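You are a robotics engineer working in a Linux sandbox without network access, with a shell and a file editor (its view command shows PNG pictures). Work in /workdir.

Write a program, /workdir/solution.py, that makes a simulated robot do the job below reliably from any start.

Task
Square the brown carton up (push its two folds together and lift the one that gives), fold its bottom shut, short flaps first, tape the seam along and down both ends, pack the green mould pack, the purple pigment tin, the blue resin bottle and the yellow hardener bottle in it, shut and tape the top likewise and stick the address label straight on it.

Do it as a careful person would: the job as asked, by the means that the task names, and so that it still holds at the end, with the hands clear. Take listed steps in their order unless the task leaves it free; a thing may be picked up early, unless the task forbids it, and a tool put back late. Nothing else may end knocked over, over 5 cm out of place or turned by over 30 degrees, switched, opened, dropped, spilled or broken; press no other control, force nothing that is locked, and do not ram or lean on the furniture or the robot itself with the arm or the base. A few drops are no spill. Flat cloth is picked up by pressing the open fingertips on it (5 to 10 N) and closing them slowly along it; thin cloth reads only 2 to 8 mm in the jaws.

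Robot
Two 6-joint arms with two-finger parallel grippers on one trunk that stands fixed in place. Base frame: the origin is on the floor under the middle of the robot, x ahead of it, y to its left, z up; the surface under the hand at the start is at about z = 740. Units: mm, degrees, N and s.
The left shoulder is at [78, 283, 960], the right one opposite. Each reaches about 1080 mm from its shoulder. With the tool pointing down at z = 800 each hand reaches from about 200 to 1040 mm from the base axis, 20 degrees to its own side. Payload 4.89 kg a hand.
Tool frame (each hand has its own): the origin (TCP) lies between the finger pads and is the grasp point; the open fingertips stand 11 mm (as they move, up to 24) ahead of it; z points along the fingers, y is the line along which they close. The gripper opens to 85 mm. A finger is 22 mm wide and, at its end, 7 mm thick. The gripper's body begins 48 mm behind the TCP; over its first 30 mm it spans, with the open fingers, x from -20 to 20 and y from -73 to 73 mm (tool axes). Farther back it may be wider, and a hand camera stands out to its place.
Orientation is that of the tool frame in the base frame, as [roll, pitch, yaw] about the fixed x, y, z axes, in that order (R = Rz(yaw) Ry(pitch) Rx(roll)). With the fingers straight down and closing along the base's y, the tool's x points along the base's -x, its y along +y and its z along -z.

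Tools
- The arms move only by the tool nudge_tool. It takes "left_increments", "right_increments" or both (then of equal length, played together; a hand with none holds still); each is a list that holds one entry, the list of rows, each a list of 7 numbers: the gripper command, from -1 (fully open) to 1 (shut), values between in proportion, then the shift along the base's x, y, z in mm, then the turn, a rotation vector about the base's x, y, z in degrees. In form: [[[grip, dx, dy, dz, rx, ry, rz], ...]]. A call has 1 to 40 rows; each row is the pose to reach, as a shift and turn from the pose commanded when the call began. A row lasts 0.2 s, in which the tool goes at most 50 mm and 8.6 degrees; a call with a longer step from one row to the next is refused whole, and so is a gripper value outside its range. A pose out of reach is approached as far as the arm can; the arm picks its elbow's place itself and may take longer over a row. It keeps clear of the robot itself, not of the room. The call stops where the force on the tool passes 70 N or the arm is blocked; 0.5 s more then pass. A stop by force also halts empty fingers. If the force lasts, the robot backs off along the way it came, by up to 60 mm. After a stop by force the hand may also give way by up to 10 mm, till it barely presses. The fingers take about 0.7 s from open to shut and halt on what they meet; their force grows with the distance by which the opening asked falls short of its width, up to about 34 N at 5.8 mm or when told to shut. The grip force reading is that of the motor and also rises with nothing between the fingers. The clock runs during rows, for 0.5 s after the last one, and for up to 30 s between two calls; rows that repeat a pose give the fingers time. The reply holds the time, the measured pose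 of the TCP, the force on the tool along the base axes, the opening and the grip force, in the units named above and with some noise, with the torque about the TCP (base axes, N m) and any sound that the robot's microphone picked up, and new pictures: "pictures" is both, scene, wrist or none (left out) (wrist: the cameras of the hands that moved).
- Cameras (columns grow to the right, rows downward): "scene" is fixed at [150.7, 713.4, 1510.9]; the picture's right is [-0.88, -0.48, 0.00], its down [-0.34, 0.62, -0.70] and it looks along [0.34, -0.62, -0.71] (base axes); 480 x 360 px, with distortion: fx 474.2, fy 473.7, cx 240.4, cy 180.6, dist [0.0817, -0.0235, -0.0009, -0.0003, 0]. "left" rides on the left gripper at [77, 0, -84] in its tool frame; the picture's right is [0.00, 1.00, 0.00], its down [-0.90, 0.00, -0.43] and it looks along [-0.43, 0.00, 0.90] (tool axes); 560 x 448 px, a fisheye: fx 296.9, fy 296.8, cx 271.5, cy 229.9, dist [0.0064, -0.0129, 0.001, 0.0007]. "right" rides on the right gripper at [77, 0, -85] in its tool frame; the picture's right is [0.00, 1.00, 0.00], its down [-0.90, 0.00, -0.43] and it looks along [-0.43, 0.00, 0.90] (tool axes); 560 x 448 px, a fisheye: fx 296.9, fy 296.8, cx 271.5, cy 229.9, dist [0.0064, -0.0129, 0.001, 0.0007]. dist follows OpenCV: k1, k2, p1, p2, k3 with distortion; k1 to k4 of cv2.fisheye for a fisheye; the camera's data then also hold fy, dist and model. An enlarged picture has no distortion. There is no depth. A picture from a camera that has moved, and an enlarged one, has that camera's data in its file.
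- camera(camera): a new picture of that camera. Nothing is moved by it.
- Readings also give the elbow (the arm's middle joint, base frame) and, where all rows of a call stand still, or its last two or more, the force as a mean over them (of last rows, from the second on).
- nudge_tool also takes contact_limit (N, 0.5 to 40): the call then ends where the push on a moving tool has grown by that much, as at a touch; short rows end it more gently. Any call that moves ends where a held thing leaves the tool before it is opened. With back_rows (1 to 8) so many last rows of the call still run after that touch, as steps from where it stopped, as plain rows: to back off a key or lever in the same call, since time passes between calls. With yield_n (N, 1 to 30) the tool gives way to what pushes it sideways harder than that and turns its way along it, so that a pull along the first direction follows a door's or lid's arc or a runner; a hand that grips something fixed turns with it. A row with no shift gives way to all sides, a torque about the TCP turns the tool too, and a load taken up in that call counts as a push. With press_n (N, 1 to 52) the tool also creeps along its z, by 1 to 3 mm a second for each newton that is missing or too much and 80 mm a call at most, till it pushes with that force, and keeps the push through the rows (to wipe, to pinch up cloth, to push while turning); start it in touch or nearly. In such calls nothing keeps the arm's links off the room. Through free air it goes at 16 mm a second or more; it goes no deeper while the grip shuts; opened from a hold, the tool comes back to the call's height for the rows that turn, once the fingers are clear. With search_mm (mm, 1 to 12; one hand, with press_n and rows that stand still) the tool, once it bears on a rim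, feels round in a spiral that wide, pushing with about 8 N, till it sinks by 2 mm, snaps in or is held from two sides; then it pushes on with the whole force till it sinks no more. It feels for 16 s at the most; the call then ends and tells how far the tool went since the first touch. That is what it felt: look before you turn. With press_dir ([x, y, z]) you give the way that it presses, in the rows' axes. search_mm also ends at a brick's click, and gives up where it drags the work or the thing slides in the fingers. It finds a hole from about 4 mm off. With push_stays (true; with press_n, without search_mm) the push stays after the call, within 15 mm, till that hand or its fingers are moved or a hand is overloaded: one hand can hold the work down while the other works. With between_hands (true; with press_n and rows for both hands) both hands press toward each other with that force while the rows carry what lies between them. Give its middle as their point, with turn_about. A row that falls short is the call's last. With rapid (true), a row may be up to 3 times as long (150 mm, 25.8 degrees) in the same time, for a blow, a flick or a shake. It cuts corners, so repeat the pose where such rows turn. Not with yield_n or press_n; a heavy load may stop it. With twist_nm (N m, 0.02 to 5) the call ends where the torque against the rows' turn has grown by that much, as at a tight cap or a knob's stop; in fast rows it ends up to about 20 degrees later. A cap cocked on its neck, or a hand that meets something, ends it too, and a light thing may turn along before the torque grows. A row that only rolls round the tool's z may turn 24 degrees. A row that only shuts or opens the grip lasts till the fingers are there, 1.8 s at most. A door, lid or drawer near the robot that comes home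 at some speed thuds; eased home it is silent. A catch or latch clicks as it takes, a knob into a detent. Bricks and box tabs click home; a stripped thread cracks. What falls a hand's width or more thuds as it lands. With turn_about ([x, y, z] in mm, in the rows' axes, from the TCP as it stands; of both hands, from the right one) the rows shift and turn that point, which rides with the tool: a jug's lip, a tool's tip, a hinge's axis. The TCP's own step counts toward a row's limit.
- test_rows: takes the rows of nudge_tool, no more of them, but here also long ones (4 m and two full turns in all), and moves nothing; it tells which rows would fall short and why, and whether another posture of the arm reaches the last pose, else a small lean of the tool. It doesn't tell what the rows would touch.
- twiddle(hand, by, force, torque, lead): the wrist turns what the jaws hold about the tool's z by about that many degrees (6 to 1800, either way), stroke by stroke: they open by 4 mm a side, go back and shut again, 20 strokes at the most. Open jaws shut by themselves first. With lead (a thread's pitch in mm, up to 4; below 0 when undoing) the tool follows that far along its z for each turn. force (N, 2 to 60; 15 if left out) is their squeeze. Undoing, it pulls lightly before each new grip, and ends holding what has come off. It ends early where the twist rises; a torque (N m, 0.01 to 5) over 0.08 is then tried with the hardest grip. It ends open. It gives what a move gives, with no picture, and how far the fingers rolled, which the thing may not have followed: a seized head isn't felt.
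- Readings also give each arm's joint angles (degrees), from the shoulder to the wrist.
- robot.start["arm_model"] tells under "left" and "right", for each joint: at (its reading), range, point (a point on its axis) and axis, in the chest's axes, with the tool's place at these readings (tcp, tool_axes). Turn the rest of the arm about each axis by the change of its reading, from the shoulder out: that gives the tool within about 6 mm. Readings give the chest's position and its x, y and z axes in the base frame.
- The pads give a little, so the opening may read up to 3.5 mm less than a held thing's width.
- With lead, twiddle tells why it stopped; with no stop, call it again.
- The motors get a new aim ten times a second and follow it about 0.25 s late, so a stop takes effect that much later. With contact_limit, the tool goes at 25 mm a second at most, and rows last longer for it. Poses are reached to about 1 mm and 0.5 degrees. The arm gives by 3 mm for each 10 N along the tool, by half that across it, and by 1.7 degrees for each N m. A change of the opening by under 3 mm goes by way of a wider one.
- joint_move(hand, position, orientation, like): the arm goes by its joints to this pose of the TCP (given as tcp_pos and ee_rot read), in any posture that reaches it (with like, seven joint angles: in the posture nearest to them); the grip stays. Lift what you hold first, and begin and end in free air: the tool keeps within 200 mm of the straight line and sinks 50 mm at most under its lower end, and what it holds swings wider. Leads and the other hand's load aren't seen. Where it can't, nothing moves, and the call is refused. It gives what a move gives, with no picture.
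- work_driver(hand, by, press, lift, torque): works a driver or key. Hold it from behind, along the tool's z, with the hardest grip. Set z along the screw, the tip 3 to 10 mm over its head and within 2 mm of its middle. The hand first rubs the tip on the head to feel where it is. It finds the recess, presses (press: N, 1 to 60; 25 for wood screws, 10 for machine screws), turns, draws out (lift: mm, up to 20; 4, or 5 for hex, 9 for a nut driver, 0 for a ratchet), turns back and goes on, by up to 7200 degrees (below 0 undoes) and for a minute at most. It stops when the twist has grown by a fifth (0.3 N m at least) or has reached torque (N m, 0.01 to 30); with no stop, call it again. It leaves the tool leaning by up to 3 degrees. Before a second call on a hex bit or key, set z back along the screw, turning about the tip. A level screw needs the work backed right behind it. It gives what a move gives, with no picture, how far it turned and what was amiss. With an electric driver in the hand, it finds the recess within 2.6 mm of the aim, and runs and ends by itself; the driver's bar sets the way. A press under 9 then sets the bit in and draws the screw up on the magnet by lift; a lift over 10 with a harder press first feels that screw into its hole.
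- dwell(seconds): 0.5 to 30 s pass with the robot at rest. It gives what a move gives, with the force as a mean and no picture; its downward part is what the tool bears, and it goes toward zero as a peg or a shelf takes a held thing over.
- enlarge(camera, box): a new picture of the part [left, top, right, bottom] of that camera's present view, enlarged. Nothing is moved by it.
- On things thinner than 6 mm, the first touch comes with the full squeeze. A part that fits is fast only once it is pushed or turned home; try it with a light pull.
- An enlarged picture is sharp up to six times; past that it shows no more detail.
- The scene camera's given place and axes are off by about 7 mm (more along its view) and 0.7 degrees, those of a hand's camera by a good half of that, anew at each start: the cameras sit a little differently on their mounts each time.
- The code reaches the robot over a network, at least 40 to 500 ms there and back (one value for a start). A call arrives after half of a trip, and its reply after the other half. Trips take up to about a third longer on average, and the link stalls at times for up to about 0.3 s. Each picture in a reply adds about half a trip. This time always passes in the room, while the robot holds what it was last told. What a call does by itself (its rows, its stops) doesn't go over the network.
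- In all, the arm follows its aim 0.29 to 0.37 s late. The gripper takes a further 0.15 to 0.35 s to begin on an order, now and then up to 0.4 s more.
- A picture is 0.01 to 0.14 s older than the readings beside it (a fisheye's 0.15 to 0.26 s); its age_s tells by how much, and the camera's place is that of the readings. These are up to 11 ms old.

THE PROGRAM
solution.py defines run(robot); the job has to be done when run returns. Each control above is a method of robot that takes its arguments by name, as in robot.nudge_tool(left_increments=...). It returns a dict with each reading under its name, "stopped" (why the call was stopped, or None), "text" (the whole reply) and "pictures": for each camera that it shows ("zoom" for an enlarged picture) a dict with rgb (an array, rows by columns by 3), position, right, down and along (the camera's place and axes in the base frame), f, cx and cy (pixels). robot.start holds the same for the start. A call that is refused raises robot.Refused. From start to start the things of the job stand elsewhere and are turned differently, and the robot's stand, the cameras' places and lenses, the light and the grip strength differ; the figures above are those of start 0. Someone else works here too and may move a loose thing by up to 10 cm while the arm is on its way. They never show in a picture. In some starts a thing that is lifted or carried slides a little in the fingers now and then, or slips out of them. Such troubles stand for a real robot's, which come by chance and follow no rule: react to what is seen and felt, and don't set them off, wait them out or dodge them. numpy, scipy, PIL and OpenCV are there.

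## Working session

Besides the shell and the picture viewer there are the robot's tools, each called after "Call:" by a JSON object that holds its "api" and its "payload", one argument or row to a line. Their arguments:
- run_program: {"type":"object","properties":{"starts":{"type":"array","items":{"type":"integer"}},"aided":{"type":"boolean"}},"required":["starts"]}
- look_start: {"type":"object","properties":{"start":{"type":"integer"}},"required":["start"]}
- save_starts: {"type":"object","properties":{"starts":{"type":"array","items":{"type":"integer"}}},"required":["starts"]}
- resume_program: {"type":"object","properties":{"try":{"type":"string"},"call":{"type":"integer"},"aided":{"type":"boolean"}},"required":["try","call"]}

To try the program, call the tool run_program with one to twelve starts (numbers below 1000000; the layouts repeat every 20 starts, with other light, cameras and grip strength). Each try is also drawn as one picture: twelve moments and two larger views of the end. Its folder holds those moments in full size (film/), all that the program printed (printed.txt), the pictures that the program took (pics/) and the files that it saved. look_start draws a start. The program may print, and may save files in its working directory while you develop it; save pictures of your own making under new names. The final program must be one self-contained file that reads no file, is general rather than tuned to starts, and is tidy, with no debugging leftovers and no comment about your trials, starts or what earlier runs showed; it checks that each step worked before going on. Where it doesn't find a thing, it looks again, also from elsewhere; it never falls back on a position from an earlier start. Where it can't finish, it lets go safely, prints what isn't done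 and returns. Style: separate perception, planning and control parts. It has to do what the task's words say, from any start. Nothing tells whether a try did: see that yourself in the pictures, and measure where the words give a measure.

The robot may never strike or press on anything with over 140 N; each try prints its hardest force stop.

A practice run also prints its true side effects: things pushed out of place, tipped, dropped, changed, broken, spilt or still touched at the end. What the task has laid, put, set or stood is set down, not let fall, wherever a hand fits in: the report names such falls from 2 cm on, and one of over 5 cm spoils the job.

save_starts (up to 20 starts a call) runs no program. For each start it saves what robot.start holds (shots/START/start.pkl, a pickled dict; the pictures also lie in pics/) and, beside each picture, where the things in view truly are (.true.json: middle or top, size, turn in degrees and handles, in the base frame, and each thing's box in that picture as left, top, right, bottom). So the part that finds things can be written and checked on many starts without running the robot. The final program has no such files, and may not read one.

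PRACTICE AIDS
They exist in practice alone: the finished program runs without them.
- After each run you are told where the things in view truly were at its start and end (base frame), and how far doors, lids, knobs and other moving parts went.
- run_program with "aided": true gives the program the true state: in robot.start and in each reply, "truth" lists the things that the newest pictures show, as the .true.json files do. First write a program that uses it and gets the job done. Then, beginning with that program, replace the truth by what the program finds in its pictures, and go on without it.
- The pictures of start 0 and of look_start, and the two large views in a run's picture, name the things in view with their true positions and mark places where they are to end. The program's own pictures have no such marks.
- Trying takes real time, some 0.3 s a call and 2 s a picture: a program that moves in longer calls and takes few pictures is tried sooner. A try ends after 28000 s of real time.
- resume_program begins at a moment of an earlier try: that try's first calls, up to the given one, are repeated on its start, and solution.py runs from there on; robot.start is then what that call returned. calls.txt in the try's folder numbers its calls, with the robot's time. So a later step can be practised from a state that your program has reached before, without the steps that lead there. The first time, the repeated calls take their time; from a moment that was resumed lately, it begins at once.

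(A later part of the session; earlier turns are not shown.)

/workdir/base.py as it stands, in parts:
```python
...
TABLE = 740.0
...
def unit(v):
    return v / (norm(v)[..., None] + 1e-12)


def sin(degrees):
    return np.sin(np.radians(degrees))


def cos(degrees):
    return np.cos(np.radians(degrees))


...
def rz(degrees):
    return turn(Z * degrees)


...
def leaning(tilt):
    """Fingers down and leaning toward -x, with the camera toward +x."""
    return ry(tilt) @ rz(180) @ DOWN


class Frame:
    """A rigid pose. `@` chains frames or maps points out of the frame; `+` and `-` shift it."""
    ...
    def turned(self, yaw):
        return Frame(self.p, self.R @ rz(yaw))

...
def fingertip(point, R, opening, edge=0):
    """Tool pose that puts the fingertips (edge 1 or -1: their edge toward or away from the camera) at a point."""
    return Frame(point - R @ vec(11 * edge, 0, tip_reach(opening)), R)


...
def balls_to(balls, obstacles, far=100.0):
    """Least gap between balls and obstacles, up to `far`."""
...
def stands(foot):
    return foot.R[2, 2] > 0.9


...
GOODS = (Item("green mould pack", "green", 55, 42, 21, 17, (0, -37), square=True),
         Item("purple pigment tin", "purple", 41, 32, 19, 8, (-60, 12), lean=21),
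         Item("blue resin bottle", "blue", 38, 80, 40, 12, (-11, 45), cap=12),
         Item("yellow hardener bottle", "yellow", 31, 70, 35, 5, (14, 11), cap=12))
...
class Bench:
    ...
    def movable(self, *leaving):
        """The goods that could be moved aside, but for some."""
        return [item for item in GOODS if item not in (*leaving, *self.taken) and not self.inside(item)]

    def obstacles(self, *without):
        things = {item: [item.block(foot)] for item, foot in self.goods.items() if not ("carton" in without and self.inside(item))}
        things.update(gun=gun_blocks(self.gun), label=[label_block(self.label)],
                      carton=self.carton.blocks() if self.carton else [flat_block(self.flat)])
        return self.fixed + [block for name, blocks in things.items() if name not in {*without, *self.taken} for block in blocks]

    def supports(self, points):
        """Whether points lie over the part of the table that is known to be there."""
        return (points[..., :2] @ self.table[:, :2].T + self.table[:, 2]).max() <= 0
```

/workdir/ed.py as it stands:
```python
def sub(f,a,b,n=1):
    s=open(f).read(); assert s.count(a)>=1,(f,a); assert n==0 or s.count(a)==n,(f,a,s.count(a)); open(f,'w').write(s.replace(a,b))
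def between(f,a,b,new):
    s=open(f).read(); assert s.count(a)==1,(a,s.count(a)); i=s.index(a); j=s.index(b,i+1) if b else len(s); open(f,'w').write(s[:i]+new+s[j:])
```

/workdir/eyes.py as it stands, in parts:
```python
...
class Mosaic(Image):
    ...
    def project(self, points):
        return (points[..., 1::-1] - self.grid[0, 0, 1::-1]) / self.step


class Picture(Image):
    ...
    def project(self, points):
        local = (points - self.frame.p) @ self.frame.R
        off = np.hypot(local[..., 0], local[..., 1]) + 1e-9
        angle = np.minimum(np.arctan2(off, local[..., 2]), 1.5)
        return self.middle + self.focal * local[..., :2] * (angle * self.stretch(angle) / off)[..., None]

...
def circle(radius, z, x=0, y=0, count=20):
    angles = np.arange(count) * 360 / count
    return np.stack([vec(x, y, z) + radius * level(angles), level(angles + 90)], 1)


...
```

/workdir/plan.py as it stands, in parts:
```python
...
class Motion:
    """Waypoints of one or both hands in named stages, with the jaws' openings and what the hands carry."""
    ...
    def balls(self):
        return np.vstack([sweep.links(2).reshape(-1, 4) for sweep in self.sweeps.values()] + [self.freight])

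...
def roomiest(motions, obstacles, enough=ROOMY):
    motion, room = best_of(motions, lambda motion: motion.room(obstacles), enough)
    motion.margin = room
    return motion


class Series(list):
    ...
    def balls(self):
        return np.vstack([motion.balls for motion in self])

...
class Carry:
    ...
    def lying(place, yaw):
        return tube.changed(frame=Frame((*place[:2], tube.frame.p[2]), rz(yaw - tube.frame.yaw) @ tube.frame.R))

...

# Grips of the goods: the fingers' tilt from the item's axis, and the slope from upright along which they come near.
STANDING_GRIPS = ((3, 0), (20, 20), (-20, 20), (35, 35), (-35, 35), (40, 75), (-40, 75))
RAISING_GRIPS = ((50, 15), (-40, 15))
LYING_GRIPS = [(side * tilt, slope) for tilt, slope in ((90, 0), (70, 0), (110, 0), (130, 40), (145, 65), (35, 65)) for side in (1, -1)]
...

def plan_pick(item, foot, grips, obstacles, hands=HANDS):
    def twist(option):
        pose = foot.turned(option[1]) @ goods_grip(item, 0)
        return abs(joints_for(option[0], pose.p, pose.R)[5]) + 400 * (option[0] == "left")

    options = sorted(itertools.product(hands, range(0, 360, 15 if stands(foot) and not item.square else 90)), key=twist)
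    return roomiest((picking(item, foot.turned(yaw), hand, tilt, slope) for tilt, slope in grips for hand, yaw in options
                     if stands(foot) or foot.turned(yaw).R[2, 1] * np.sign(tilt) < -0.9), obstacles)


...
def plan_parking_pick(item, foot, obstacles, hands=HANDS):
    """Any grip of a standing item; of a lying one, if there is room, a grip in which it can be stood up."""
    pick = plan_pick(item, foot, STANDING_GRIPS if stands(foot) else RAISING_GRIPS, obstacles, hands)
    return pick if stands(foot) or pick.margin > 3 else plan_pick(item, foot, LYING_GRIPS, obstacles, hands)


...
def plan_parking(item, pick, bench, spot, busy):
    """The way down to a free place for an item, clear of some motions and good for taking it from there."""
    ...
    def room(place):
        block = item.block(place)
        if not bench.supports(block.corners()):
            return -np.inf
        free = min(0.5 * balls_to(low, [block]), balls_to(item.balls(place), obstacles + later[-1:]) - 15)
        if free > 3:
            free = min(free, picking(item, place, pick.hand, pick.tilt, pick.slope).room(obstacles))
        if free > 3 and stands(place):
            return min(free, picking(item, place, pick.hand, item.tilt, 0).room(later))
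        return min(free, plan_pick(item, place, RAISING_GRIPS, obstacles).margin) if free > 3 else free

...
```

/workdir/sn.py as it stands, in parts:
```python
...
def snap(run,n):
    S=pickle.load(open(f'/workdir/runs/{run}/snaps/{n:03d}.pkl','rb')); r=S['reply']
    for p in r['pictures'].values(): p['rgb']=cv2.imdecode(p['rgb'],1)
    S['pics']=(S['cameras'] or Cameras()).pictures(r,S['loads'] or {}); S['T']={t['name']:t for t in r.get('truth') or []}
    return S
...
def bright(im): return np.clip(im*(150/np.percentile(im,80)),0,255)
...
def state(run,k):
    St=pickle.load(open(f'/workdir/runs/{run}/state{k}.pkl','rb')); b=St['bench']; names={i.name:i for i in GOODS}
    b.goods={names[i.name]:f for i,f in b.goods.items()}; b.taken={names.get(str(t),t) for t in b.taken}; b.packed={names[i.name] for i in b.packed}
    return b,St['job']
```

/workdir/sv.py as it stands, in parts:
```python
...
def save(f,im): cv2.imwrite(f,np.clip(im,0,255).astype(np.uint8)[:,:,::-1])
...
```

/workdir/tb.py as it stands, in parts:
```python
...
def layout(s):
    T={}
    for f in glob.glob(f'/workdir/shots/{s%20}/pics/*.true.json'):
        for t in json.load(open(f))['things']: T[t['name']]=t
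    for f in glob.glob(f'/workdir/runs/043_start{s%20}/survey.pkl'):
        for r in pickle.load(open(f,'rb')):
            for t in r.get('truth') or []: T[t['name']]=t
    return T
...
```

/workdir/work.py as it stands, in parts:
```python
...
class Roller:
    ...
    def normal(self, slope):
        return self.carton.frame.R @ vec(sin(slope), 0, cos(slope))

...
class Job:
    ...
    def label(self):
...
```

```bash
cd /workdir; cat tb.py; cat > t3.py <<'E'
from sn import *
from tb import why
b,J=state('052_start51',9)
item=GOODS[2]; S=snap('052_start51',275); 
b.goods[item]=foot=S['bench']['goods'][item.name]
obs=b.obstacles(item,*b.movable())
print(foot.p,foot.R[:,2], b.goods[GOODS[3]].p, b.label.p,b.label.yaw)
for g in [*RAISING_GRIPS,*LYING_GRIPS]:
    for h in HANDS:
        m=plan_pick(item,foot,[g],obs,[h]); print(g,h,'%.0f ease %.0f'%(m.margin,m.ease),[int(balls_to(m.balls,[o])) for o in obs[:5]])
c=b.fixed[0]; v=c.view
print([k for k in vars(v)])
im=bright(v.rgb).astype(np.uint8).copy(); im[c.free<=0]//=2
for p in item.balls(foot): cv2.circle(im,tuple(int(x) for x in v.project(p[None,:3])[0]),int(p[3]/v.step),(0,0,255),1)
ims=[cv2.resize(im,None,fx=896/im.shape[0],fy=896/im.shape[0])]
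S=snap('052_start51',273)
ims.append(np.vstack([bright(p.rgb).astype(np.uint8) for p in S['pics']]))
save('v/a.png',np.hstack(ims))
E
python3 t3.py
```

```text
from plan import *
import glob,json,time,pickle
np.set_printoptions(precision=1,suppress=True,linewidth=170)
def layout(s):
    T={}
    for f in glob.glob(f'/workdir/shots/{s%20}/pics/*.true.json'):
        for t in json.load(open(f))['things']: T[t['name']]=t
    for f in glob.glob(f'/workdir/runs/043_start{s%20}/survey.pkl'):
        for r in pickle.load(open(f,'rb')):
            for t in r.get('truth') or []: T[t['name']]=t
    return T
def true_bench(s):
    T=layout(s); i=T['brown carton inside']; F=on_table(*i['top'][:2],i['yaw']+90)@Frame((45,-62,0))
    g=T['red tape gun']; gun=Frame(g['centre'],rz(g['yaw'])); l=T['address label']; label=on_table(*l['centre'][:2],l['yaw']+90)
    goods={it:on_table(*T[it.name]['centre'][:2],T[it.name]['yaw']) for it in GOODS}
    fixed=feeder_blocks(label); pts=[b.corners() for b in fixed+gun_blocks(gun)+[flat_block(F)]+[it.block(f) for it,f in goods.items()]]
    T.setdefault('carton leaflet',dict(centre=[800,150,873],yaw=-90,size=[420,193,265]))
    for n,t in T.items():
        if 'leaflet' in n:
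            f=on_table(*t['centre'][:2],wrap(t['yaw']+90,180))@Frame((-103,0,0)); fixed+=leaflet_blocks(f); pts.append(f@[(0,210,0),(0,-210,0)])
        elif len(t.get('size',()))==3 and not any(w in n for w in ('brown','label','gun','pack','tin','bottle')):
            fixed.append(Block(Frame(t['centre'],rz(t['yaw'])),t['size'],min(t['size'][:2])/2*('base' not in n))); pts.append(fixed[-1].corners())
    return Bench(fixed,ConvexHull(np.vstack(pts)[:,:2]).equations,F,gun,label,goods)
def why(m,ob):
    o=[]
    for h,s in m.sweeps.items():
        body=s.links(3)[:,:sum(LINK_BALLS[3:])+5]; lim=np.minimum(s.q-JOINT_LOW,JOINT_HIGH-s.q); k=np.unravel_index(lim.argmin(),lim.shape)
        o.append('%s lim%.0f(j%d@%d/%d) self%.0f fore%.0f trunk%.0f table%.0f'%(h[0],5*lim.min(),k[1],k[0],len(lim),2*(ball_gap(s.links(0,3),s.links(6)).min()-24),ball_gap(s.links(4,5),s.links(8)).min()-10,s.gaps([TRUNK]).min(),(body[...,2]-body[...,3]).min()-750))
    if len(m.sweeps)==2: o.append('mutual%.0f'%ball_gap(*[s.balls for s in m.sweeps.values()]).min())
    d=[b.distance(m.balls[:,:3])-m.balls[:,3] for b in ob]; k=int(np.argmin([x.min() for x in d]))
    o.append('ob %.0f %s ball %s'%(d[k].min(),(2*ob[k].half).round() if hasattr(ob[k],'half') else 'clutter',m.balls[d[k].argmin()].round()))
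    return ' | '.join(o)
[ 778.03 -221.29  759.  ] [-0.81 -0.59  0.  ] [840.5 120.5 740. ] [903.52  33.4  740.  ] 22.335747531123303
(50, 15) left -120 ease -120 [-17, 100, 100, 100, 100]
(50, 15) right -17 ease 60 [-17, 100, 100, 100, 100]
(-40, 15) left -120 ease -120 [-14, 100, 100, 100, 100]
(-40, 15) right -15 ease 92 [-14, 100, 100, 100, 100]
(90, 0) left -120 ease -120 [-17, 100, 100, 100, 100]
(90, 0) right -17 ease 102 [-17, 100, 100, 100, 100]
(-90, 0) left -120 ease -120 [-17, 100, 100, 100, 100]
(-90, 0) right -17 ease 114 [-17, 100, 100, 100, 100]
(70, 0) left -120 ease -120 [-17, 100, 100, 100, 100]
(70, 0) right -17 ease 120 [-17, 100, 100, 100, 100]
(-70, 0) left -120 ease -120 [-17, 100, 100, 100, 100]
(-70, 0) right -17 ease 120 [-17, 100, 100, 100, 100]
(110, 0) left -120 ease -120 [-10, 100, 100, 100, 100]
(110, 0) right -10 ease 59 [-10, 100, 100, 100, 100]
(-110, 0) left -120 ease -120 [-10, 100, 100, 100, 100]
(-110, 0) right -10 ease 59 [-10, 100, 100, 100, 100]
(130, 40) left -120 ease -120 [-8, 100, 100, 100, 100]
(130, 40) right -120 ease -120 [-8, 100, 100, 100, 100]
(-130, 40) left -120 ease -120 [-13, 100, 100, 100, 100]
(-130, 40) right -120 ease -120 [-13, 100, 100, 100, 100]
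(145, 65) left -120 ease -120 [-11, 100, 97, 100, 100]
(145, 65) right -120 ease -120 [-11, 100, 100, 100, 100]
(-145, 65) left -120 ease -120 [-12, 98, 96, 100, 100]
(-145, 65) right -120 ease -120 [-12, 98, 96, 100, 100]
(35, 65) left -120 ease -120 [-9, 100, 100, 100, 100]
(35, 65) right -8 ease -8 [-9, 100, 100, 100, 100]
(-35, 65) left -120 ease -120 [-9, 100, 100, 100, 100]
(-35, 65) right -9 ease 73 [-9, 100, 100, 100, 100]
['grid', 'step', 'wood', 'open', 'logs', 'results']Traceback (most recent call last):
  File "/workdir/t3.py", line 13, in <module>
    im=bright(v.rgb).astype(np.uint8).copy(); im[c.free<=0]//=2
              ^^^^^
AttributeError: 'Mosaic' object has no attribute 'rgb'
```

View /workdir/v/a.png

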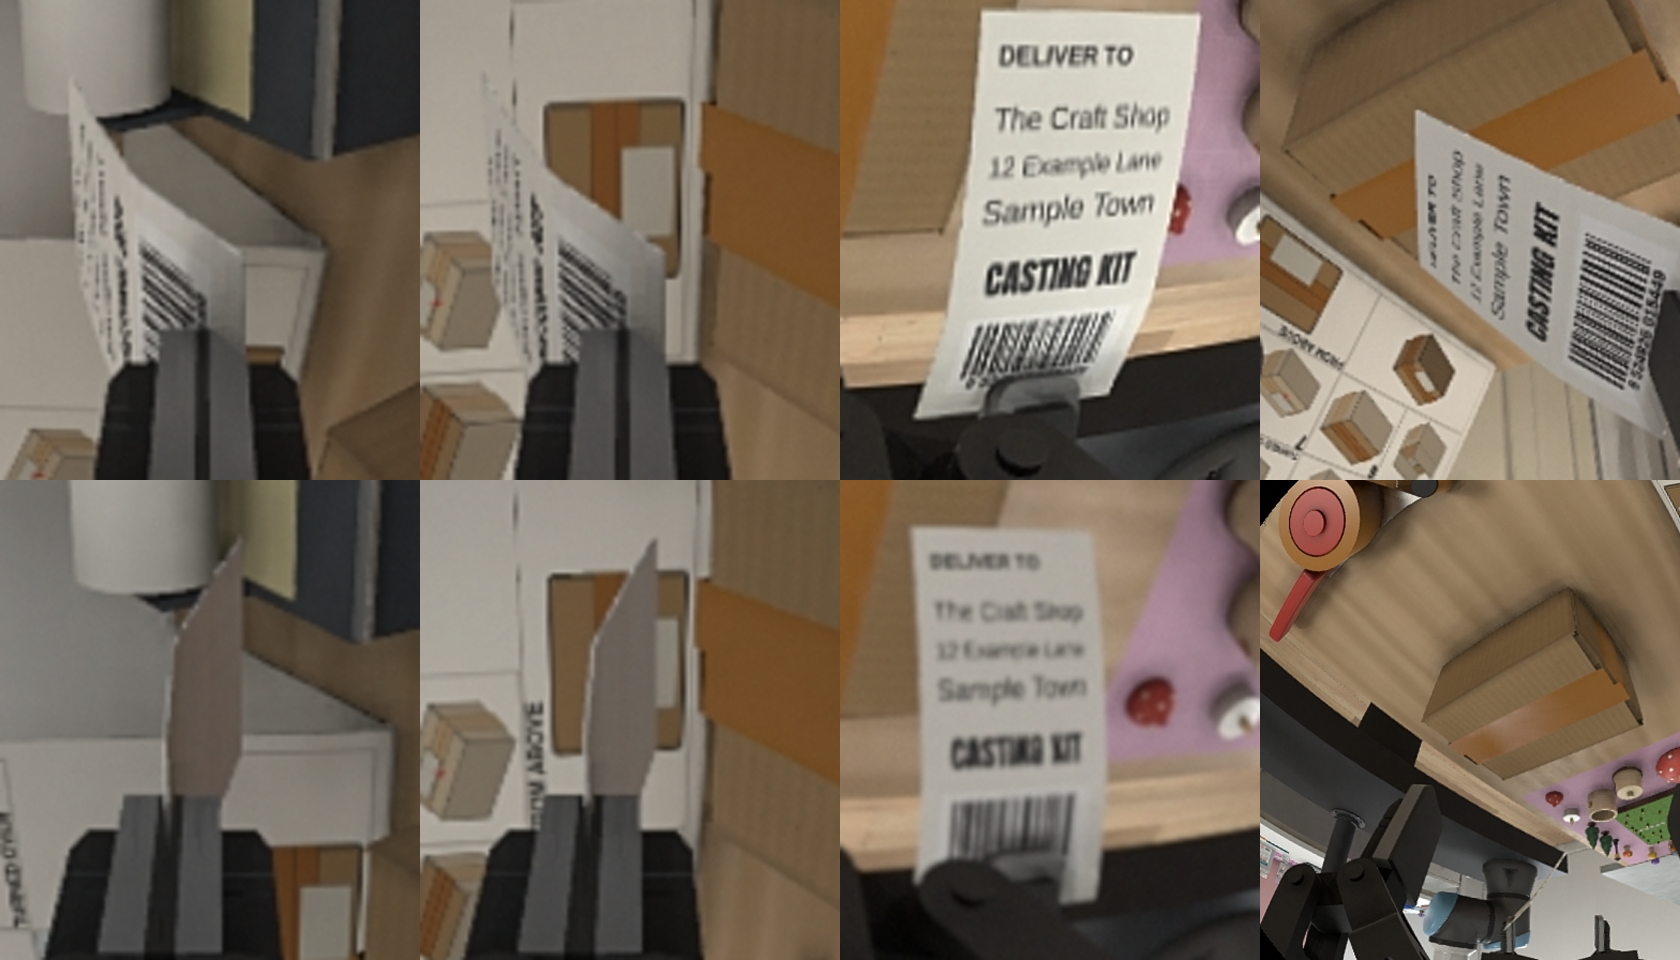

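```bash
cd /workdir; cat > t3.py <<'E'
from sn import *
from tb import layout
b,J=state('052_start51',9)
item=GOODS[2]; S=snap('052_start51',273); foot=snap('052_start51',275)['bench']['goods'][item.name]
c=b.fixed[0]; v=c.view; ims=[]
T=layout(11); T.update(S['T'])
for n,t in T.items():
    if 'centre' in t and 'brown' not in n and t['centre'][1]<-150: print(n,t['centre'],t.get('size'))
for p in S['pics']:
    im=bright(p.rgb).astype(np.uint8)
    for q in p.project(v.grid[(c.free<=0.5)&(c.free>-1.9)]): cv2.circle(im,tuple(int(x) for x in q),1,(0,255,255),-1)
    ims.append(cv2.resize(im,None,fx=1.4,fy=1.4))
save('v/a.png',np.hstack(ims))
E
python3 t3.py
```

```text
blue resin bottle [745.0, -245.0, 759.0] [38.0, 38.0, 80.0]
red turret top [760.0, -291.0, 754.0] [36.0, 36.0, 28.0]
lower cottage storey [856.0, -280.0, 763.0] [58.0, 57.0, 46.0]
battery tea light [810.0, -354.0, 757.0] [37.0, 37.0, 34.0]
upper cottage storey [879.0, -193.0, 767.0] [57.0, 57.0, 54.0]
fir tree [872.0, -409.0, 773.0] [32.0, 32.0, 66.0]
```

View /workdir/v/a.png

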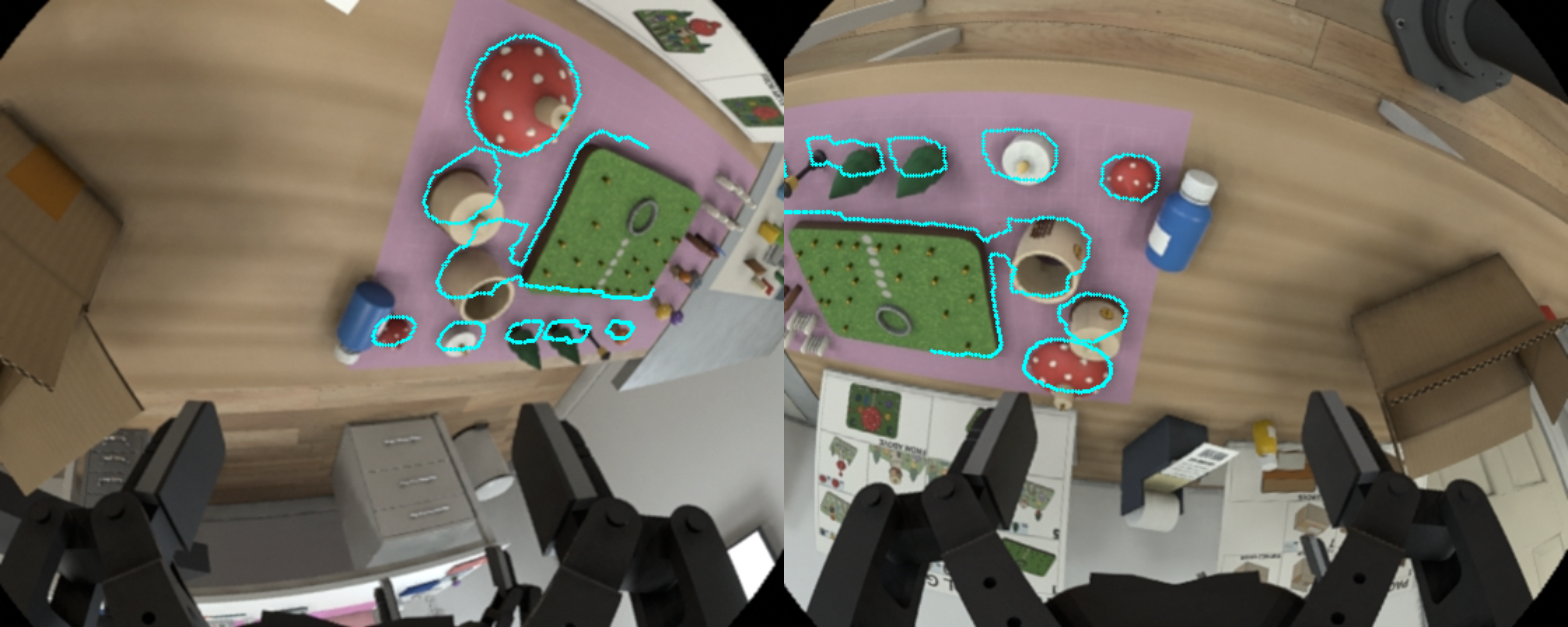

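```bash
cd /workdir; cat > e1.py <<'E'
from ed import *
between('plan.py','# Grips of the goods:','def plan_pick(','''# Grips of the goods: the fingers' tilt from the item's axis, the slope from upright along which they come near,
# and their shift along the item as a share of its height.
STANDING_GRIPS = ((3, 0), (20, 20), (-20, 20), (35, 35), (-35, 35), (40, 75), (-40, 75))
RAISING_GRIPS = ((50, 15), (-40, 15))
LYING_GRIPS = [(side * tilt, slope, shift) for shift in (0, -0.36, 0.2) for side in (1, -1)
               for tilt, slope in ((90, 0), (70, 0), (110, 0), (130, 40), (145, 65), (35, 65))]


def goods_grip(item, tilt):
    deeper = item.width * np.interp(abs(tilt), (35, 40, 90), (0, 0.125, 0.25))
    return fingertip(Z * (item.height - item.depth + 3), rz(90) @ leaning(-tilt), item.width) @ Frame(deeper * Z)


def picking(item, foot, hand, tilt, slope, shift=0):
    """The way to an item that is to be taken or set down."""
    grip = goods_grip(item, tilt) + shift * item.height * Z
    pose = foot @ grip
    out = unit(-pose.R[:, 2] * (1, 1, 0))
    near = 45 * (out * sin(slope) + Z * cos(slope))
    far = near + (85 + 50 * (foot.p[2] > TABLE + 1)) * (out * sin(slope / 2) + Z * cos(slope / 2))
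    motion = Motion({hand: item.width + 16}, down={hand: [pose + far, pose + near, pose]})
    motion.hand, motion.grip, motion.foot, motion.tilt, motion.manner = hand, grip, foot, tilt, (hand, tilt, slope, shift)
    motion.freight = np.vstack([item.balls(foot + rise) for rise in (near / 2, near, (near + far) / 2)])
    return motion


''')
sub('plan.py','''    return roomiest((picking(item, foot.turned(yaw), hand, tilt, slope) for tilt, slope in grips for hand, yaw in options
                     if stands(foot) or foot.turned(yaw).R[2, 1] * np.sign(tilt) < -0.9), obstacles)''','''    return roomiest((picking(item, foot.turned(yaw), hand, *grip) for grip in grips for hand, yaw in options
                     if stands(foot) or foot.turned(yaw).R[2, 1] * np.sign(grip[0]) < -0.9), obstacles)''')
sub('plan.py','picking(item, place, pick.hand, pick.tilt, pick.slope)','picking(item, place, *pick.manner)',2)
E
python3 e1.py; cat > t3.py <<'E'
from sn import *
import time
b,J=state('052_start51',9)
item=GOODS[2]; S=snap('052_start51',275); 
b.goods[item]=foot=S['bench']['goods'][item.name]
obs=b.obstacles(item,*b.movable())
t=time.time(); m=plan_parking_pick(item,foot,obs); print(m.manner,m.margin,time.time()-t)
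put=plan_parking(item,m,b,J['top_spot'],J['busy']); print(put.foot.p,put.foot.R[:,2],time.time()-t)
# how often is there no grip for a bottle that fell at random?
rng=np.random.default_rng(0)
for run in ('052_start51','052_start52','051_start47','051_start44'):
  b,J=state(run,9); obs=b.obstacles(item,*b.movable()); res=[]
  while len(res)<60:
    c=b.goods[item].p if rng.random()<.5 else (b.goods[item].p+b.carton.frame.p)/2
    f=item.lying(*(c[:2]+rng.normal(0,60,2)),rng.uniform(0,360))
    if balls_to(item.balls(f),obs)<0 or not b.supports(f.p[None]): continue
    res.append(plan_parking_pick(item,f,obs).margin)
  print(run,np.sort(res)[:14].round())
E
OMP_NUM_THREADS=1 python3 t3.py
```

```text
('right', 110, 0, -0.36) 4.034079529477491 0.12648558616638184
[ 738.03 -181.29  759.  ] [-0.81 -0.59  0.  ] 0.23432254791259766
052_start51 [ 3.  3.  4.  4.  4.  6.  6.  7.  7.  8. 10. 10. 11. 11.]
052_start52 [-16.  -8.  -8.  -6.  -5.  -2.   3.   4.   6.   6.   8.   8.  12.  12.]
051_start47 [-19. -17. -13. -12.  -8.  -8.  -8.  -8.  -7.  -6.  -6.  -6.  -5.  -5.]
051_start44 [-8. -8. -6. -6. -3.  0.  2.  2.  3.  4.  4.  4.  6.  6.]
```

```bash
cd /workdir; (OMP_NUM_THREADS=1 python3 fake.py 17 18 11 2>&1 | tail -12 | cut -c1-250) & (OMP_NUM_THREADS=1 python3 fake.py 19 12 0 2>&1 | tail -12| cut -c1-250); wait
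```

```text
17 465,30,0 465,30,0 sim 758 calls 357 cpu 7 ye33 | ca17 ca19 | ca26 ca38 | ca26 ca45 | gu41 ca38 | ca33 ca28 | ca45 | gr24 | pu8 | bl25 | ye20 | ca26 ca45 | gu45 ca18 | la37 ca15 ca45 |
18 515,80,0 515,130,0 sim 810 calls 385 cpu 9 gr23 bl23 | ca25 ca17 | ca24 ca34 | ca16 ca45 | gu14 !fixed-25@lift_gun:651 !fixed-19@lift_gun:652 !fixed-10@lift_gun:653 ca38 !fixed-19@return_gun:666 !fixed-26@return_gun:667 | ca30 ca30 | ca45 | ye27 g
11 565,30,15 565,30,0 sim 815 calls 381 cpu 16 gr28 pu45 bl26 | ca28 | ca33 ca29 | ca26 ca45 | gu21 ca15 | ca43 ca36 | ca45 | gr26 | pu26 | bl20 | ye22 | ca21 ca45 | gu26 ca38 | la18 ca24 ca45 |
19 515,30,0 515,30,0 sim 785 calls 372 cpu 22 gr21 bl30 | ca20 ca21 | ca16 ca21 | ca26 ca45 | gu32 ca38 | ca30 ca17 | ca29 | gr14 | pu45 | bl32 | ye20 | ca26 ca40 | gu45 ca38 | la40 ca23 ca45 |
12 515,30,0 515,30,0 sim 791 calls 373 cpu 9 gr27 ye21 | ca32 ca20 | ca31 ca21 | ca26 ca45 | gu45 ca22 | ca25 ca21 | ca45 | gr20 | pu29 | bl16 | ye21 | ca26 ca45 | gu45 ca38 | la40 ca23 ca45 |
0 415,55,0 465,55,0 sim 806 calls 387 cpu 15 pu15 bl25 ye28 | ca45 ca15 | ca21 ca45 | ca26 ca45 | gu36 ca38 | ca25 ca17 | ca32 | gr31 | pu19 | bl23 | ye21 | ca26 ca27 | gu45 ca16 | la34 ca13 ca45 |
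```

Call:
{"api": "run_program", "payload": {
  "starts": [57,58,59,71,72,60],
  "aided": true
}}

```text
start 57: the program ran to its end; ended at 1002 s after 381 calls; force stops 0; side effects: none; picture: runs/054_start57/film.png
truly, at the start (base frame, mm): brown carton middle [504.0, 107.0, 742.0], turned -101.0 degrees; green mould pack middle [359.0, -163.0, 761.0], turned 109.0 degrees; brown carton inside top [460.0, 116.0, 808.0], turned -101.0 degrees; purple pigment tin middle [302.0, -33.0, 756.0], turned -16.0 degrees; blue resin bottle middle [656.0, -38.0, 780.0], turned 175.0 degrees; yellow hardener bottle middle [467.0, -161.0, 775.0], turned -101.0 degrees; address label middle [659.0, -142.0, 815.0], turned -80.0 degrees; upper cottage storey middle [535.0, -258.0, 767.0], turned -110.0 degrees; red cottage roof middle [632.0, -288.0, 771.0], turned -90.0 degrees; lower cottage storey middle [457.0, -303.0, 763.0], turned -75.0 degrees; brown carton right top flap middle [552.0, -65.0, 744.0], turned to -0.0 degrees (shut 90.0, open 0.0); label feeder middle [737.0, -128.0, 808.0], turned -80.0 degrees; brown carton back top flap middle [562.0, -36.0, 750.0], turned to 0.0 degrees (shut 90.0, open 0.0); red turret top middle [382.0, -243.0, 754.0], turned -90.0 degrees; brown carton right wall middle [474.0, -50.0, 744.0], turned to 2.0 degrees (shut 90.0, open 0.0); brown carton back wall middle [480.0, -20.0, 750.0], turned to 178.0 degrees (shut 90.0, open 0.0)
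truly, at the end (base frame, mm): brown carton middle [462.0, 101.0, 792.0], turned -1.0 degrees; address label middle [461.0, 2.0, 845.0], turned -90.0 degrees; brown carton front top flap middle [462.0, 67.0, 843.0], turned to 90.3 degrees (shut 90.0, open 0.0); brown carton back top flap middle [467.0, 0.0, 843.0], turned to 90.3 degrees (shut 90.0, open 0.0); brown carton right top flap middle [528.0, 31.0, 839.0], turned to 90.0 degrees (shut 90.0, open 0.0); brown carton left top flap middle [401.0, 36.0, 838.0], turned to 92.2 degrees (shut 90.0, open 0.0); brown carton back wall middle [467.0, -33.0, 792.0], turned to 93.0 degrees (shut 90.0, open 0.0); brown carton left wall middle [368.0, 35.0, 792.0], turned to 87.0 degrees (shut 90.0, open 0.0); brown carton right wall middle [561.0, 32.0, 792.0], turned to 87.0 degrees (shut 90.0, open 0.0); red tape gun middle [505.0, 315.0, 769.0], turned -3.0 degrees; red turret top middle [382.0, -243.0, 754.0], turned -90.0 degrees; upper cottage storey middle [535.0, -258.0, 767.0], turned -110.0 degrees; lower cottage storey middle [457.0, -303.0, 763.0], turned -75.0 degrees; carton leaflet middle [850.0, 176.0, 873.0], turned -87.0 degrees; battery tea light middle [372.0, -323.0, 757.0], turned -90.0 degrees; label feeder middle [737.0, -128.0, 808.0], turned -80.0 degrees
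truly, parts that move: brown carton right top flap turns from 90 (shut) to 0 (open) degrees: -0 at the start, -0 to 148.8 on the way, 90 at the end; brown carton back top flap turns from 90 (shut) to 0 (open) degrees: 0 at the start, -108.6 to 90.4 on the way, 90.3 at the end; brown carton right wall turns from 90 (shut) to 0 (open) degrees: 2 at the start, 2 to 90 on the way, 87 at the end; brown carton back wall turns from 90 (shut) to 0 (open) degrees: 178 at the start, 45.3 to 178 on the way, 93 at the end; light switch rocker turns from -7 (shut) to 7 (open) degrees: 7 at the start, 7 to 7 on the way, 7 at the end; brown carton left bottom flap turns from 90 (shut) to 0 (open) degrees: 0 at the start, 0 to 157.1 on the way, 89.6 at the end; brown carton front bottom flap turns from 90 (shut) to 0 (open) degrees: 0 at the start, -1.5 to 90.5 on the way, 90 at the end; brown carton left wall turns from 90 (shut) to 0 (open) degrees: 2 at the start, 2 to 134.7 on the way, 87 at the end
ALL DONE
clock 996.7 calls 379

start 58: the program ran to its end; ended at 958 s after 407 calls; force stops 0; side effects: none; picture: runs/054_start58/film.png
truly, at the start (base frame, mm): brown carton middle [498.0, 145.0, 742.0], turned -71.0 degrees; green mould pack middle [589.0, -123.0, 761.0], turned 168.0 degrees; brown carton inside top [456.0, 130.0, 808.0], turned -71.0 degrees; purple pigment tin middle [353.0, -55.0, 756.0], turned 58.0 degrees; blue resin bottle middle [358.0, 105.0, 780.0], turned 37.0 degrees; yellow hardener bottle middle [674.0, -144.0, 775.0], turned -117.0 degrees; address label middle [717.0, -49.0, 815.0], turned -109.0 degrees; red tape gun middle [596.0, 379.0, 769.0], turned 8.0 degrees; upper cottage storey middle [535.0, -208.0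, 767.0], turned -110.0 degrees; lower cottage storey middle [457.0, -253.0, 763.0], turned -75.0 degrees; red cottage roof middle [632.0, -238.0, 771.0], turned -90.0 degrees; brown carton left top flap middle [563.0, 200.0, 748.0], turned to 0.0 degrees (shut 90.0, open 0.0); red turret top middle [382.0, -193.0, 754.0], turned -90.0 degrees; brown carton front top flap middle [577.0, 173.0, 742.0], turned to 0.0 degrees (shut 90.0, open 0.0); battery tea light middle [372.0, -273.0, 757.0], turned -90.0 degrees; carton leaflet middle [874.0, 232.0, 873.0], turned -89.0 degrees
truly, at the end (base frame, mm): brown carton middle [515.0, 192.0, 792.0], turned -1.0 degrees; address label middle [518.0, 92.0, 845.0], turned -90.0 degrees; brown carton front top flap middle [514.0, 159.0, 843.0], turned to 90.4 degrees (shut 90.0, open 0.0); brown carton back top flap middle [517.0, 91.0, 843.0], turned to 90.4 degrees (shut 90.0, open 0.0); brown carton left top flap middle [452.0, 127.0, 838.0], turned to 92.6 degrees (shut 90.0, open 0.0); brown carton right top flap middle [580.0, 123.0, 838.0], turned to 92.4 degrees (shut 90.0, open 0.0); brown carton back wall middle [517.0, 58.0, 792.0], turned to 91.8 degrees (shut 90.0, open 0.0); brown carton left wall middle [419.0, 126.0, 792.0], turned to 88.2 degrees (shut 90.0, open 0.0); brown carton right wall middle [613.0, 124.0, 792.0], turned to 88.2 degrees (shut 90.0, open 0.0); red tape gun middle [597.0, 376.0, 769.0], turned 8.0 degrees; carton leaflet middle [874.0, 232.0, 873.0], turned -89.0 degrees; red turret top middle [382.0, -193.0, 754.0], turned -90.0 degrees; upper cottage storey middle [535.0, -208.0, 767.0], turned -110.0 degrees; lower cottage storey middle [457.0, -253.0, 763.0], turned -75.0 degrees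; light switch rocker middle [986.0, 200.0, 1193.0], turned to 7.0 degrees (shut -7.0, open 7.0); battery tea light middle [372.0, -273.0, 757.0], turned -90.0 degrees
truly, parts that move: brown carton left top flap turns from 90 (shut) to 0 (open) degrees: 0 at the start, 0 to 153.8 on the way, 92.6 at the end; brown carton front top flap turns from 90 (shut) to 0 (open) degrees: 0 at the start, -106.1 to 90.5 on the way, 90.4 at the end; light switch rocker turns from -7 (shut) to 7 (open) degrees: 7 at the start, 7 to 7 on the way, 7 at the end; brown carton left bottom flap turns from 90 (shut) to 0 (open) degrees: 0 at the start, 0 to 156.7 on the way, 89.6 at the end; brown carton left wall turns from 90 (shut) to 0 (open) degrees: 2 at the start, 2 to 134.7 on the way, 88.2 at the end; brown carton front bottom flap turns from 90 (shut) to 0 (open) degrees: 0 at the start, -1.3 to 90.6 on the way, 90 at the end; brown carton back bottom flap turns from 90 (shut) to 0 (open) degrees: 0 at the start, 0 to 90.5 on the way, 90 at the end; brown carton back wall turns from 90 (shut) to 0 (open) degrees: 178 at the start, 45.3 to 178 on the way, 91.8 at the end
ALL DONE
clock 954.1 calls 405

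start 59: the program ran to its end; ended at 886 s after 396 calls; force stops 0; side effects: none; picture: runs/054_start59/film.png
truly, at the start (base frame, mm): brown carton middle [451.0, 26.0, 742.0], turned -84.0 degrees; green mould pack middle [480.0, -241.0, 761.0], turned 111.0 degrees; brown carton inside top [406.0, 21.0, 808.0], turned -84.0 degrees; purple pigment tin middle [291.0, 0.0, 756.0], turned -160.0 degrees; blue resin bottle middle [614.0, -40.0, 780.0], turned 168.0 degrees; yellow hardener bottle middle [571.0, -292.0, 775.0], turned 148.0 degrees; address label middle [677.0, -258.0, 815.0], turned -94.0 degrees; brown carton left top flap middle [527.0, 64.0, 748.0], turned to 0.0 degrees (shut 90.0, open 0.0); brown carton front top flap middle [534.0, 34.0, 742.0], turned to 0.0 degrees (shut 90.0, open 0.0); red tape gun middle [438.0, 232.0, 769.0], turned -6.0 degrees; brown carton left wall middle [448.0, 56.0, 748.0], turned to 2.0 degrees (shut 90.0, open 0.0); carton leaflet middle [825.0, 21.0, 873.0], turned -90.0 degrees; label feeder middle [757.0, -263.0, 808.0], turned -94.0 degrees; brown carton back top flap middle [547.0, -95.0, 750.0], turned to 0.0 degrees (shut 90.0, open 0.0); red cottage roof middle [582.0, -388.0, 771.0], turned -90.0 degrees; brown carton left bottom flap middle [368.0, 47.0, 748.0], turned to 0.0 degrees (shut 90.0, open 0.0)
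truly, at the end (base frame, mm): brown carton middle [514.0, 109.0, 792.0], turned 0.0 degrees; address label middle [515.0, 11.0, 845.0], turned -90.0 degrees; brown carton front top flap middle [514.0, 76.0, 843.0], turned to 90.4 degrees (shut 90.0, open 0.0); brown carton back top flap middle [519.0, 9.0, 843.0], turned to 90.4 degrees (shut 90.0, open 0.0); brown carton right top flap middle [581.0, 41.0, 838.0], turned to 91.2 degrees (shut 90.0, open 0.0); brown carton left top flap middle [453.0, 44.0, 838.0], turned to 92.4 degrees (shut 90.0, open 0.0); brown carton back wall middle [519.0, -24.0, 792.0], turned to 92.3 degrees (shut 90.0, open 0.0); brown carton left wall middle [420.0, 42.0, 792.0], turned to 87.7 degrees (shut 90.0, open 0.0); brown carton right wall middle [614.0, 42.0, 792.0], turned to 87.7 degrees (shut 90.0, open 0.0); red tape gun middle [438.0, 231.0, 769.0], turned -6.0 degrees; carton leaflet middle [825.0, 21.0, 873.0], turned -90.0 degrees; upper cottage storey middle [485.0, -358.0, 767.0], turned -110.0 degrees; red turret top middle [332.0, -343.0, 754.0], turned -90.0 degrees
truly, parts that move: brown carton left top flap turns from 90 (shut) to 0 (open) degrees: 0 at the start, 0 to 153.5 on the way, 92.4 at the end; brown carton front top flap turns from 90 (shut) to 0 (open) degrees: 0 at the start, -114 to 90.5 on the way, 90.4 at the end; brown carton left wall turns from 90 (shut) to 0 (open) degrees: 2 at the start, 2 to 134.5 on the way, 87.7 at the end; brown carton back top flap turns from 90 (shut) to 0 (open) degrees: 0 at the start, -105.7 to 90.4 on the way, 90.4 at the end; brown carton left bottom flap turns from 90 (shut) to 0 (open) degrees: 0 at the start, 0 to 164.3 on the way, 89.6 at the end; light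 switch rocker turns from -7 (shut) to 7 (open) degrees: 7 at the start, 7 to 7 on the way, 7 at the end; brown carton right bottom flap turns from 90 (shut) to 0 (open) degrees: -0 at the start, -0 to 148.2 on the way, 89.7 at the end; brown carton back bottom flap turns from 90 (shut) to 0 (open) degrees: 0 at the start, 0 to 90.5 on the way, 90 at the end
ALL DONE
clock 882.1 calls 394

start 71: the program ran to its end; ended at 1168 s after 476 calls; force stops 0; side effects: none; picture: runs/054_start71/film.png
truly, at the start (base frame, mm): brown carton middle [679.0, 92.0, 742.0], turned -82.0 degrees; green mould pack middle [701.0, -196.0, 761.0], turned -93.0 degrees; brown carton inside top [635.0, 86.0, 808.0], turned -82.0 degrees; purple pigment tin middle [490.0, -50.0, 756.0], turned 116.0 degrees; blue resin bottle middle [796.0, -151.0, 780.0], turned 6.0 degrees; yellow hardener bottle middle [842.0, 118.0, 775.0], turned -129.0 degrees; address label middle [904.0, 32.0, 815.0], turned -67.0 degrees; brown carton back bottom flap middle [614.0, -48.0, 750.0], turned to 0.0 degrees (shut 90.0, open 0.0); carton leaflet middle [824.0, 345.0, 873.0], turned -45.0 degrees; red tape gun middle [476.0, 239.0, 769.0], turned 49.0 degrees; brown carton back wall middle [697.0, -36.0, 750.0], turned to 178.0 degrees (shut 90.0, open 0.0); brown carton left wall middle [675.0, 122.0, 748.0], turned to 2.0 degrees (shut 90.0, open 0.0); brown carton left bottom flap middle [595.0, 111.0, 748.0], turned to 0.0 degrees (shut 90.0, open 0.0); brown carton front bottom flap middle [596.0, 80.0, 742.0], turned to 0.0 degrees (shut 90.0, open 0.0); red turret top middle [760.0, -291.0, 754.0], turned -45.0 degrees; brown carton left top flap middle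 [754.0, 133.0, 748.0], turned to 0.0 degrees (shut 90.0, open 0.0)
truly, at the end (base frame, mm): brown carton middle [594.0, 92.0, 792.0], turned 1.0 degrees; address label middle [597.0, -7.0, 845.0], turned -88.0 degrees; brown carton back top flap middle [598.0, -8.0, 843.0], turned to 90.3 degrees (shut 90.0, open 0.0); brown carton front top flap middle [595.0, 59.0, 843.0], turned to 90.4 degrees (shut 90.0, open 0.0); brown carton right top flap middle [660.0, 26.0, 838.0], turned to 91.9 degrees (shut 90.0, open 0.0); brown carton left top flap middle [533.0, 25.0, 838.0], turned to 92.7 degrees (shut 90.0, open 0.0); brown carton back wall middle [598.0, -41.0, 793.0], turned to 90.7 degrees (shut 90.0, open 0.0); brown carton right wall middle [693.0, 27.0, 792.0], turned to 89.3 degrees (shut 90.0, open 0.0); brown carton left wall middle [500.0, 24.0, 792.0], turned to 89.3 degrees (shut 90.0, open 0.0); carton leaflet middle [824.0, 345.0, 873.0], turned -45.0 degrees; red tape gun middle [470.0, 242.0, 769.0], turned 57.0 degrees; label feeder middle [978.0, 63.0, 808.0], turned -67.0 degrees; red turret top middle [760.0, -291.0, 754.0], turned -45.0 degrees
truly, parts that move: brown carton back bottom flap turns from 90 (shut) to 0 (open) degrees: 0 at the start, 0 to 90.5 on the way, 89.9 at the end; brown carton back wall turns from 90 (shut) to 0 (open) degrees: 178 at the start, 45 to 178 on the way, 90.7 at the end; brown carton left wall turns from 90 (shut) to 0 (open) degrees: 2 at the start, 2 to 135 on the way, 89.3 at the end; brown carton left bottom flap turns from 90 (shut) to 0 (open) degrees: 0 at the start, 0 to 160.1 on the way, 89.6 at the end; brown carton front bottom flap turns from 90 (shut) to 0 (open) degrees: 0 at the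 start, 0 to 90.5 on the way, 89.9 at the end; brown carton left top flap turns from 90 (shut) to 0 (open) degrees: 0 at the start, 0 to 153.9 on the way, 92.7 at the end; light switch rocker turns from -7 (shut) to 7 (open) degrees: 7 at the start, 7 to 7 on the way, 7 at the end; brown carton front top flap turns from 90 (shut) to 0 (open) degrees: 0 at the start, -107.1 to 90.5 on the way, 90.4 at the end
ALL DONE
clock 1163.9 calls 474

start 72: the program ran to its end; ended at 1076 s after 398 calls; force stops 0; side effects: none; picture: runs/054_start72/film.png
truly, at the start (base frame, mm): brown carton middle [544.0, 123.0, 742.0], turned -108.0 degrees; green mould pack middle [430.0, -161.0, 761.0], turned 30.0 degrees; brown carton inside top [502.0, 137.0, 808.0], turned -108.0 degrees; purple pigment tin middle [315.0, -61.0, 756.0], turned -83.0 degrees; blue resin bottle middle [350.0, 60.0, 780.0], turned -162.0 degrees; yellow hardener bottle middle [573.0, -186.0, 775.0], turned -161.0 degrees; address label middle [663.0, -141.0, 815.0], turned -80.0 degrees; carton leaflet middle [818.0, 196.0, 873.0], turned -90.0 degrees; upper cottage storey middle [485.0, -258.0, 767.0], turned -110.0 degrees; red tape gun middle [420.0, 328.0, 769.0], turned -3.0 degrees; red cottage roof middle [582.0, -288.0, 771.0], turned -90.0 degrees; brown carton left top flap middle [629.0, 127.0, 748.0], turned to 0.0 degrees (shut 90.0, open 0.0); brown carton left wall middle [553.0, 152.0, 748.0], turned to 2.0 degrees (shut 90.0, open 0.0); lower cottage storey middle [407.0, -303.0, 763.0], turned -75.0 degrees; label feeder middle [742.0, -127.0, 808.0], turned -80.0 degrees; brown carton back top flap middle [583.0, -27.0, 750.0], turned to 0.0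 degrees (shut 90.0, open 0.0)
truly, at the end (base frame, mm): brown carton middle [508.0, 94.0, 792.0], turned 0.0 degrees; address label middle [509.0, -7.0, 845.0], turned -90.0 degrees; brown carton front top flap middle [508.0, 61.0, 843.0], turned to 90.3 degrees (shut 90.0, open 0.0); brown carton back top flap middle [514.0, -6.0, 843.0], turned to 90.2 degrees (shut 90.0, open 0.0); brown carton left top flap middle [447.0, 29.0, 838.0], turned to 91.4 degrees (shut 90.0, open 0.0); brown carton right top flap middle [575.0, 26.0, 837.0], turned to 93.5 degrees (shut 90.0, open 0.0); brown carton back wall middle [514.0, -40.0, 792.0], turned to 92.9 degrees (shut 90.0, open 0.0); brown carton left wall middle [414.0, 27.0, 792.0], turned to 87.1 degrees (shut 90.0, open 0.0); brown carton right wall middle [608.0, 27.0, 792.0], turned to 87.1 degrees (shut 90.0, open 0.0); carton leaflet middle [818.0, 196.0, 873.0], turned -90.0 degrees; upper cottage storey middle [485.0, -258.0, 767.0], turned -110.0 degrees; red turret top middle [332.0, -243.0, 754.0], turned -90.0 degrees; lower cottage storey middle [407.0, -303.0, 763.0], turned -75.0 degrees; red tape gun middle [423.0, 328.0, 769.0], turned -3.0 degrees; light switch rocker middle [936.0, 150.0, 1193.0], turned to 7.0 degrees (shut -7.0, open 7.0); red cottage roof middle [582.0, -288.0, 771.0], turned -90.0 degrees
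truly, parts that move: brown carton left top flap turns from 90 (shut) to 0 (open) degrees: 0 at the start, 0 to 151.9 on the way, 91.4 at the end; brown carton left wall turns from 90 (shut) to 0 (open) degrees: 2 at the start, 2 to 134.8 on the way, 87.1 at the end; brown carton back top flap turns from 90 (shut) to 0 (open) degrees: 0 at the start, -106.9 to 90.5 on the way, 90.2 at the end; door lever turns from 0 (shut) to 40 (open) degrees: -0 at the start, -0 to -0 on the way, -0 at the end; brown carton back wall turns from 90 (shut) to 0 (open) degrees: 178 at the start, 45.2 to 178 on the way, 92.9 at the end; brown carton left bottom flap turns from 90 (shut) to 0 (open) degrees: 0 at the start, 0 to 149.4 on the way, 89.6 at the end; brown carton front bottom flap turns from 90 (shut) to 0 (open) degrees: 0 at the start, -1.4 to 90.4 on the way, 90 at the end; light switch rocker turns from -7 (shut) to 7 (open) degrees: 7 at the start, 7 to 7 on the way, 7 at the end
ALL DONE
clock 1070.6 calls 396

start 60: the program ran to its end; ended at 907 s after 423 calls; force stops 0; side effects: none; picture: runs/054_start60/film.png
truly, at the start (base frame, mm): brown carton middle [426.0, 125.0, 742.0], turned -96.0 degrees; green mould pack middle [290.0, -168.0, 761.0], turned -87.0 degrees; brown carton inside top [381.0, 129.0, 808.0], turned -96.0 degrees; purple pigment tin middle [265.0, -101.0, 756.0], turned 173.0 degrees; blue resin bottle middle [419.0, -162.0, 780.0], turned -58.0 degrees; yellow hardener bottle middle [590.0, -5.0, 775.0], turned -137.0 degrees; address label middle [568.0, -120.0, 815.0], turned -90.0 degrees; garden leaflet middle [726.0, -488.0, 873.0], turned -90.0 degrees; label feeder middle [648.0, -119.0, 808.0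], turned -90.0 degrees; red cottage roof middle [532.0, -288.0, 771.0], turned -90.0 degrees; carton leaflet middle [737.0, 196.0, 873.0], turned -88.0 degrees; brown carton left top flap middle [508.0, 147.0, 748.0], turned to 0.0 degrees (shut 90.0, open 0.0); red tape gun middle [464.0, 329.0, 769.0], turned -2.0 degrees; brown carton front top flap middle [509.0, 117.0, 742.0], turned to 0.0 degrees (shut 90.0, open 0.0); brown carton left wall middle [429.0, 155.0, 748.0], turned to 2.0 degrees (shut 90.0, open 0.0); brown carton left bottom flap middle [349.0, 163.0, 748.0], turned to 0.0 degrees (shut 90.0, open 0.0)
truly, at the end (base frame, mm): brown carton middle [469.0, 133.0, 792.0], turned -3.0 degrees; address label middle [468.0, 34.0, 845.0], turned -93.0 degrees; brown carton front top flap middle [467.0, 99.0, 843.0], turned to 90.4 degrees (shut 90.0, open 0.0); brown carton back top flap middle [470.0, 32.0, 843.0], turned to 90.3 degrees (shut 90.0, open 0.0); brown carton left top flap middle [405.0, 71.0, 838.0], turned to 92.6 degrees (shut 90.0, open 0.0); brown carton right top flap middle [532.0, 61.0, 837.0], turned to 94.1 degrees (shut 90.0, open 0.0); brown carton back wall middle [468.0, -1.0, 792.0], turned to 93.0 degrees (shut 90.0, open 0.0); brown carton right wall middle [565.0, 61.0, 792.0], turned to 87.0 degrees (shut 90.0, open 0.0); brown carton left wall middle [372.0, 71.0, 792.0], turned to 87.0 degrees (shut 90.0, open 0.0); carton leaflet middle [737.0, 196.0, 873.0], turned -88.0 degrees; red tape gun middle [464.0, 329.0, 769.0], turned -2.0 degrees; light switch rocker middle [885.0, 150.0, 1193.0], turned to 7.0 degrees (shut -7.0, open 7.0); upper cottage storey middle [435.0, -258.0, 767.0], turned -110.0 degrees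; label feeder middle [648.0, -119.0, 808.0], turned -90.0 degrees; red turret top middle [282.0, -243.0, 754.0], turned -90.0 degrees; lower cottage storey middle [357.0, -303.0, 763.0], turned -75.0 degrees
truly, parts that move: brown carton left top flap turns from 90 (shut) to 0 (open) degrees: 0 at the start, 0 to 153.8 on the way, 92.6 at the end; brown carton front top flap turns from 90 (shut) to 0 (open) degrees: 0 at the start, -112.4 to 90.5 on the way, 90.4 at the end; brown carton left wall turns from 90 (shut) to 0 (open) degrees: 2 at the start, 2 to 135 on the way, 87 at the end; brown carton left bottom flap turns from 90 (shut) to 0 (open) degrees: 0 at the start, 0 to 154.6 on the way, 89.6 at the end; light switch rocker turns from -7 (shut) to 7 (open) degrees: 7 at the start, 7 to 7 on the way, 7 at the end; brown carton back top flap turns from 90 (shut) to 0 (open) degrees: 0 at the start, -105.4 to 90.5 on the way, 90.3 at the end; brown carton back wall turns from 90 (shut) to 0 (open) degrees: 178 at the start, 45 to 178 on the way, 93 at the end; brown carton back bottom flap turns from 90 (shut) to 0 (open) degrees: 0 at the start, 0 to 90.5 on the way, 90 at the end
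ALL DONE
clock 904.0 calls 421
```

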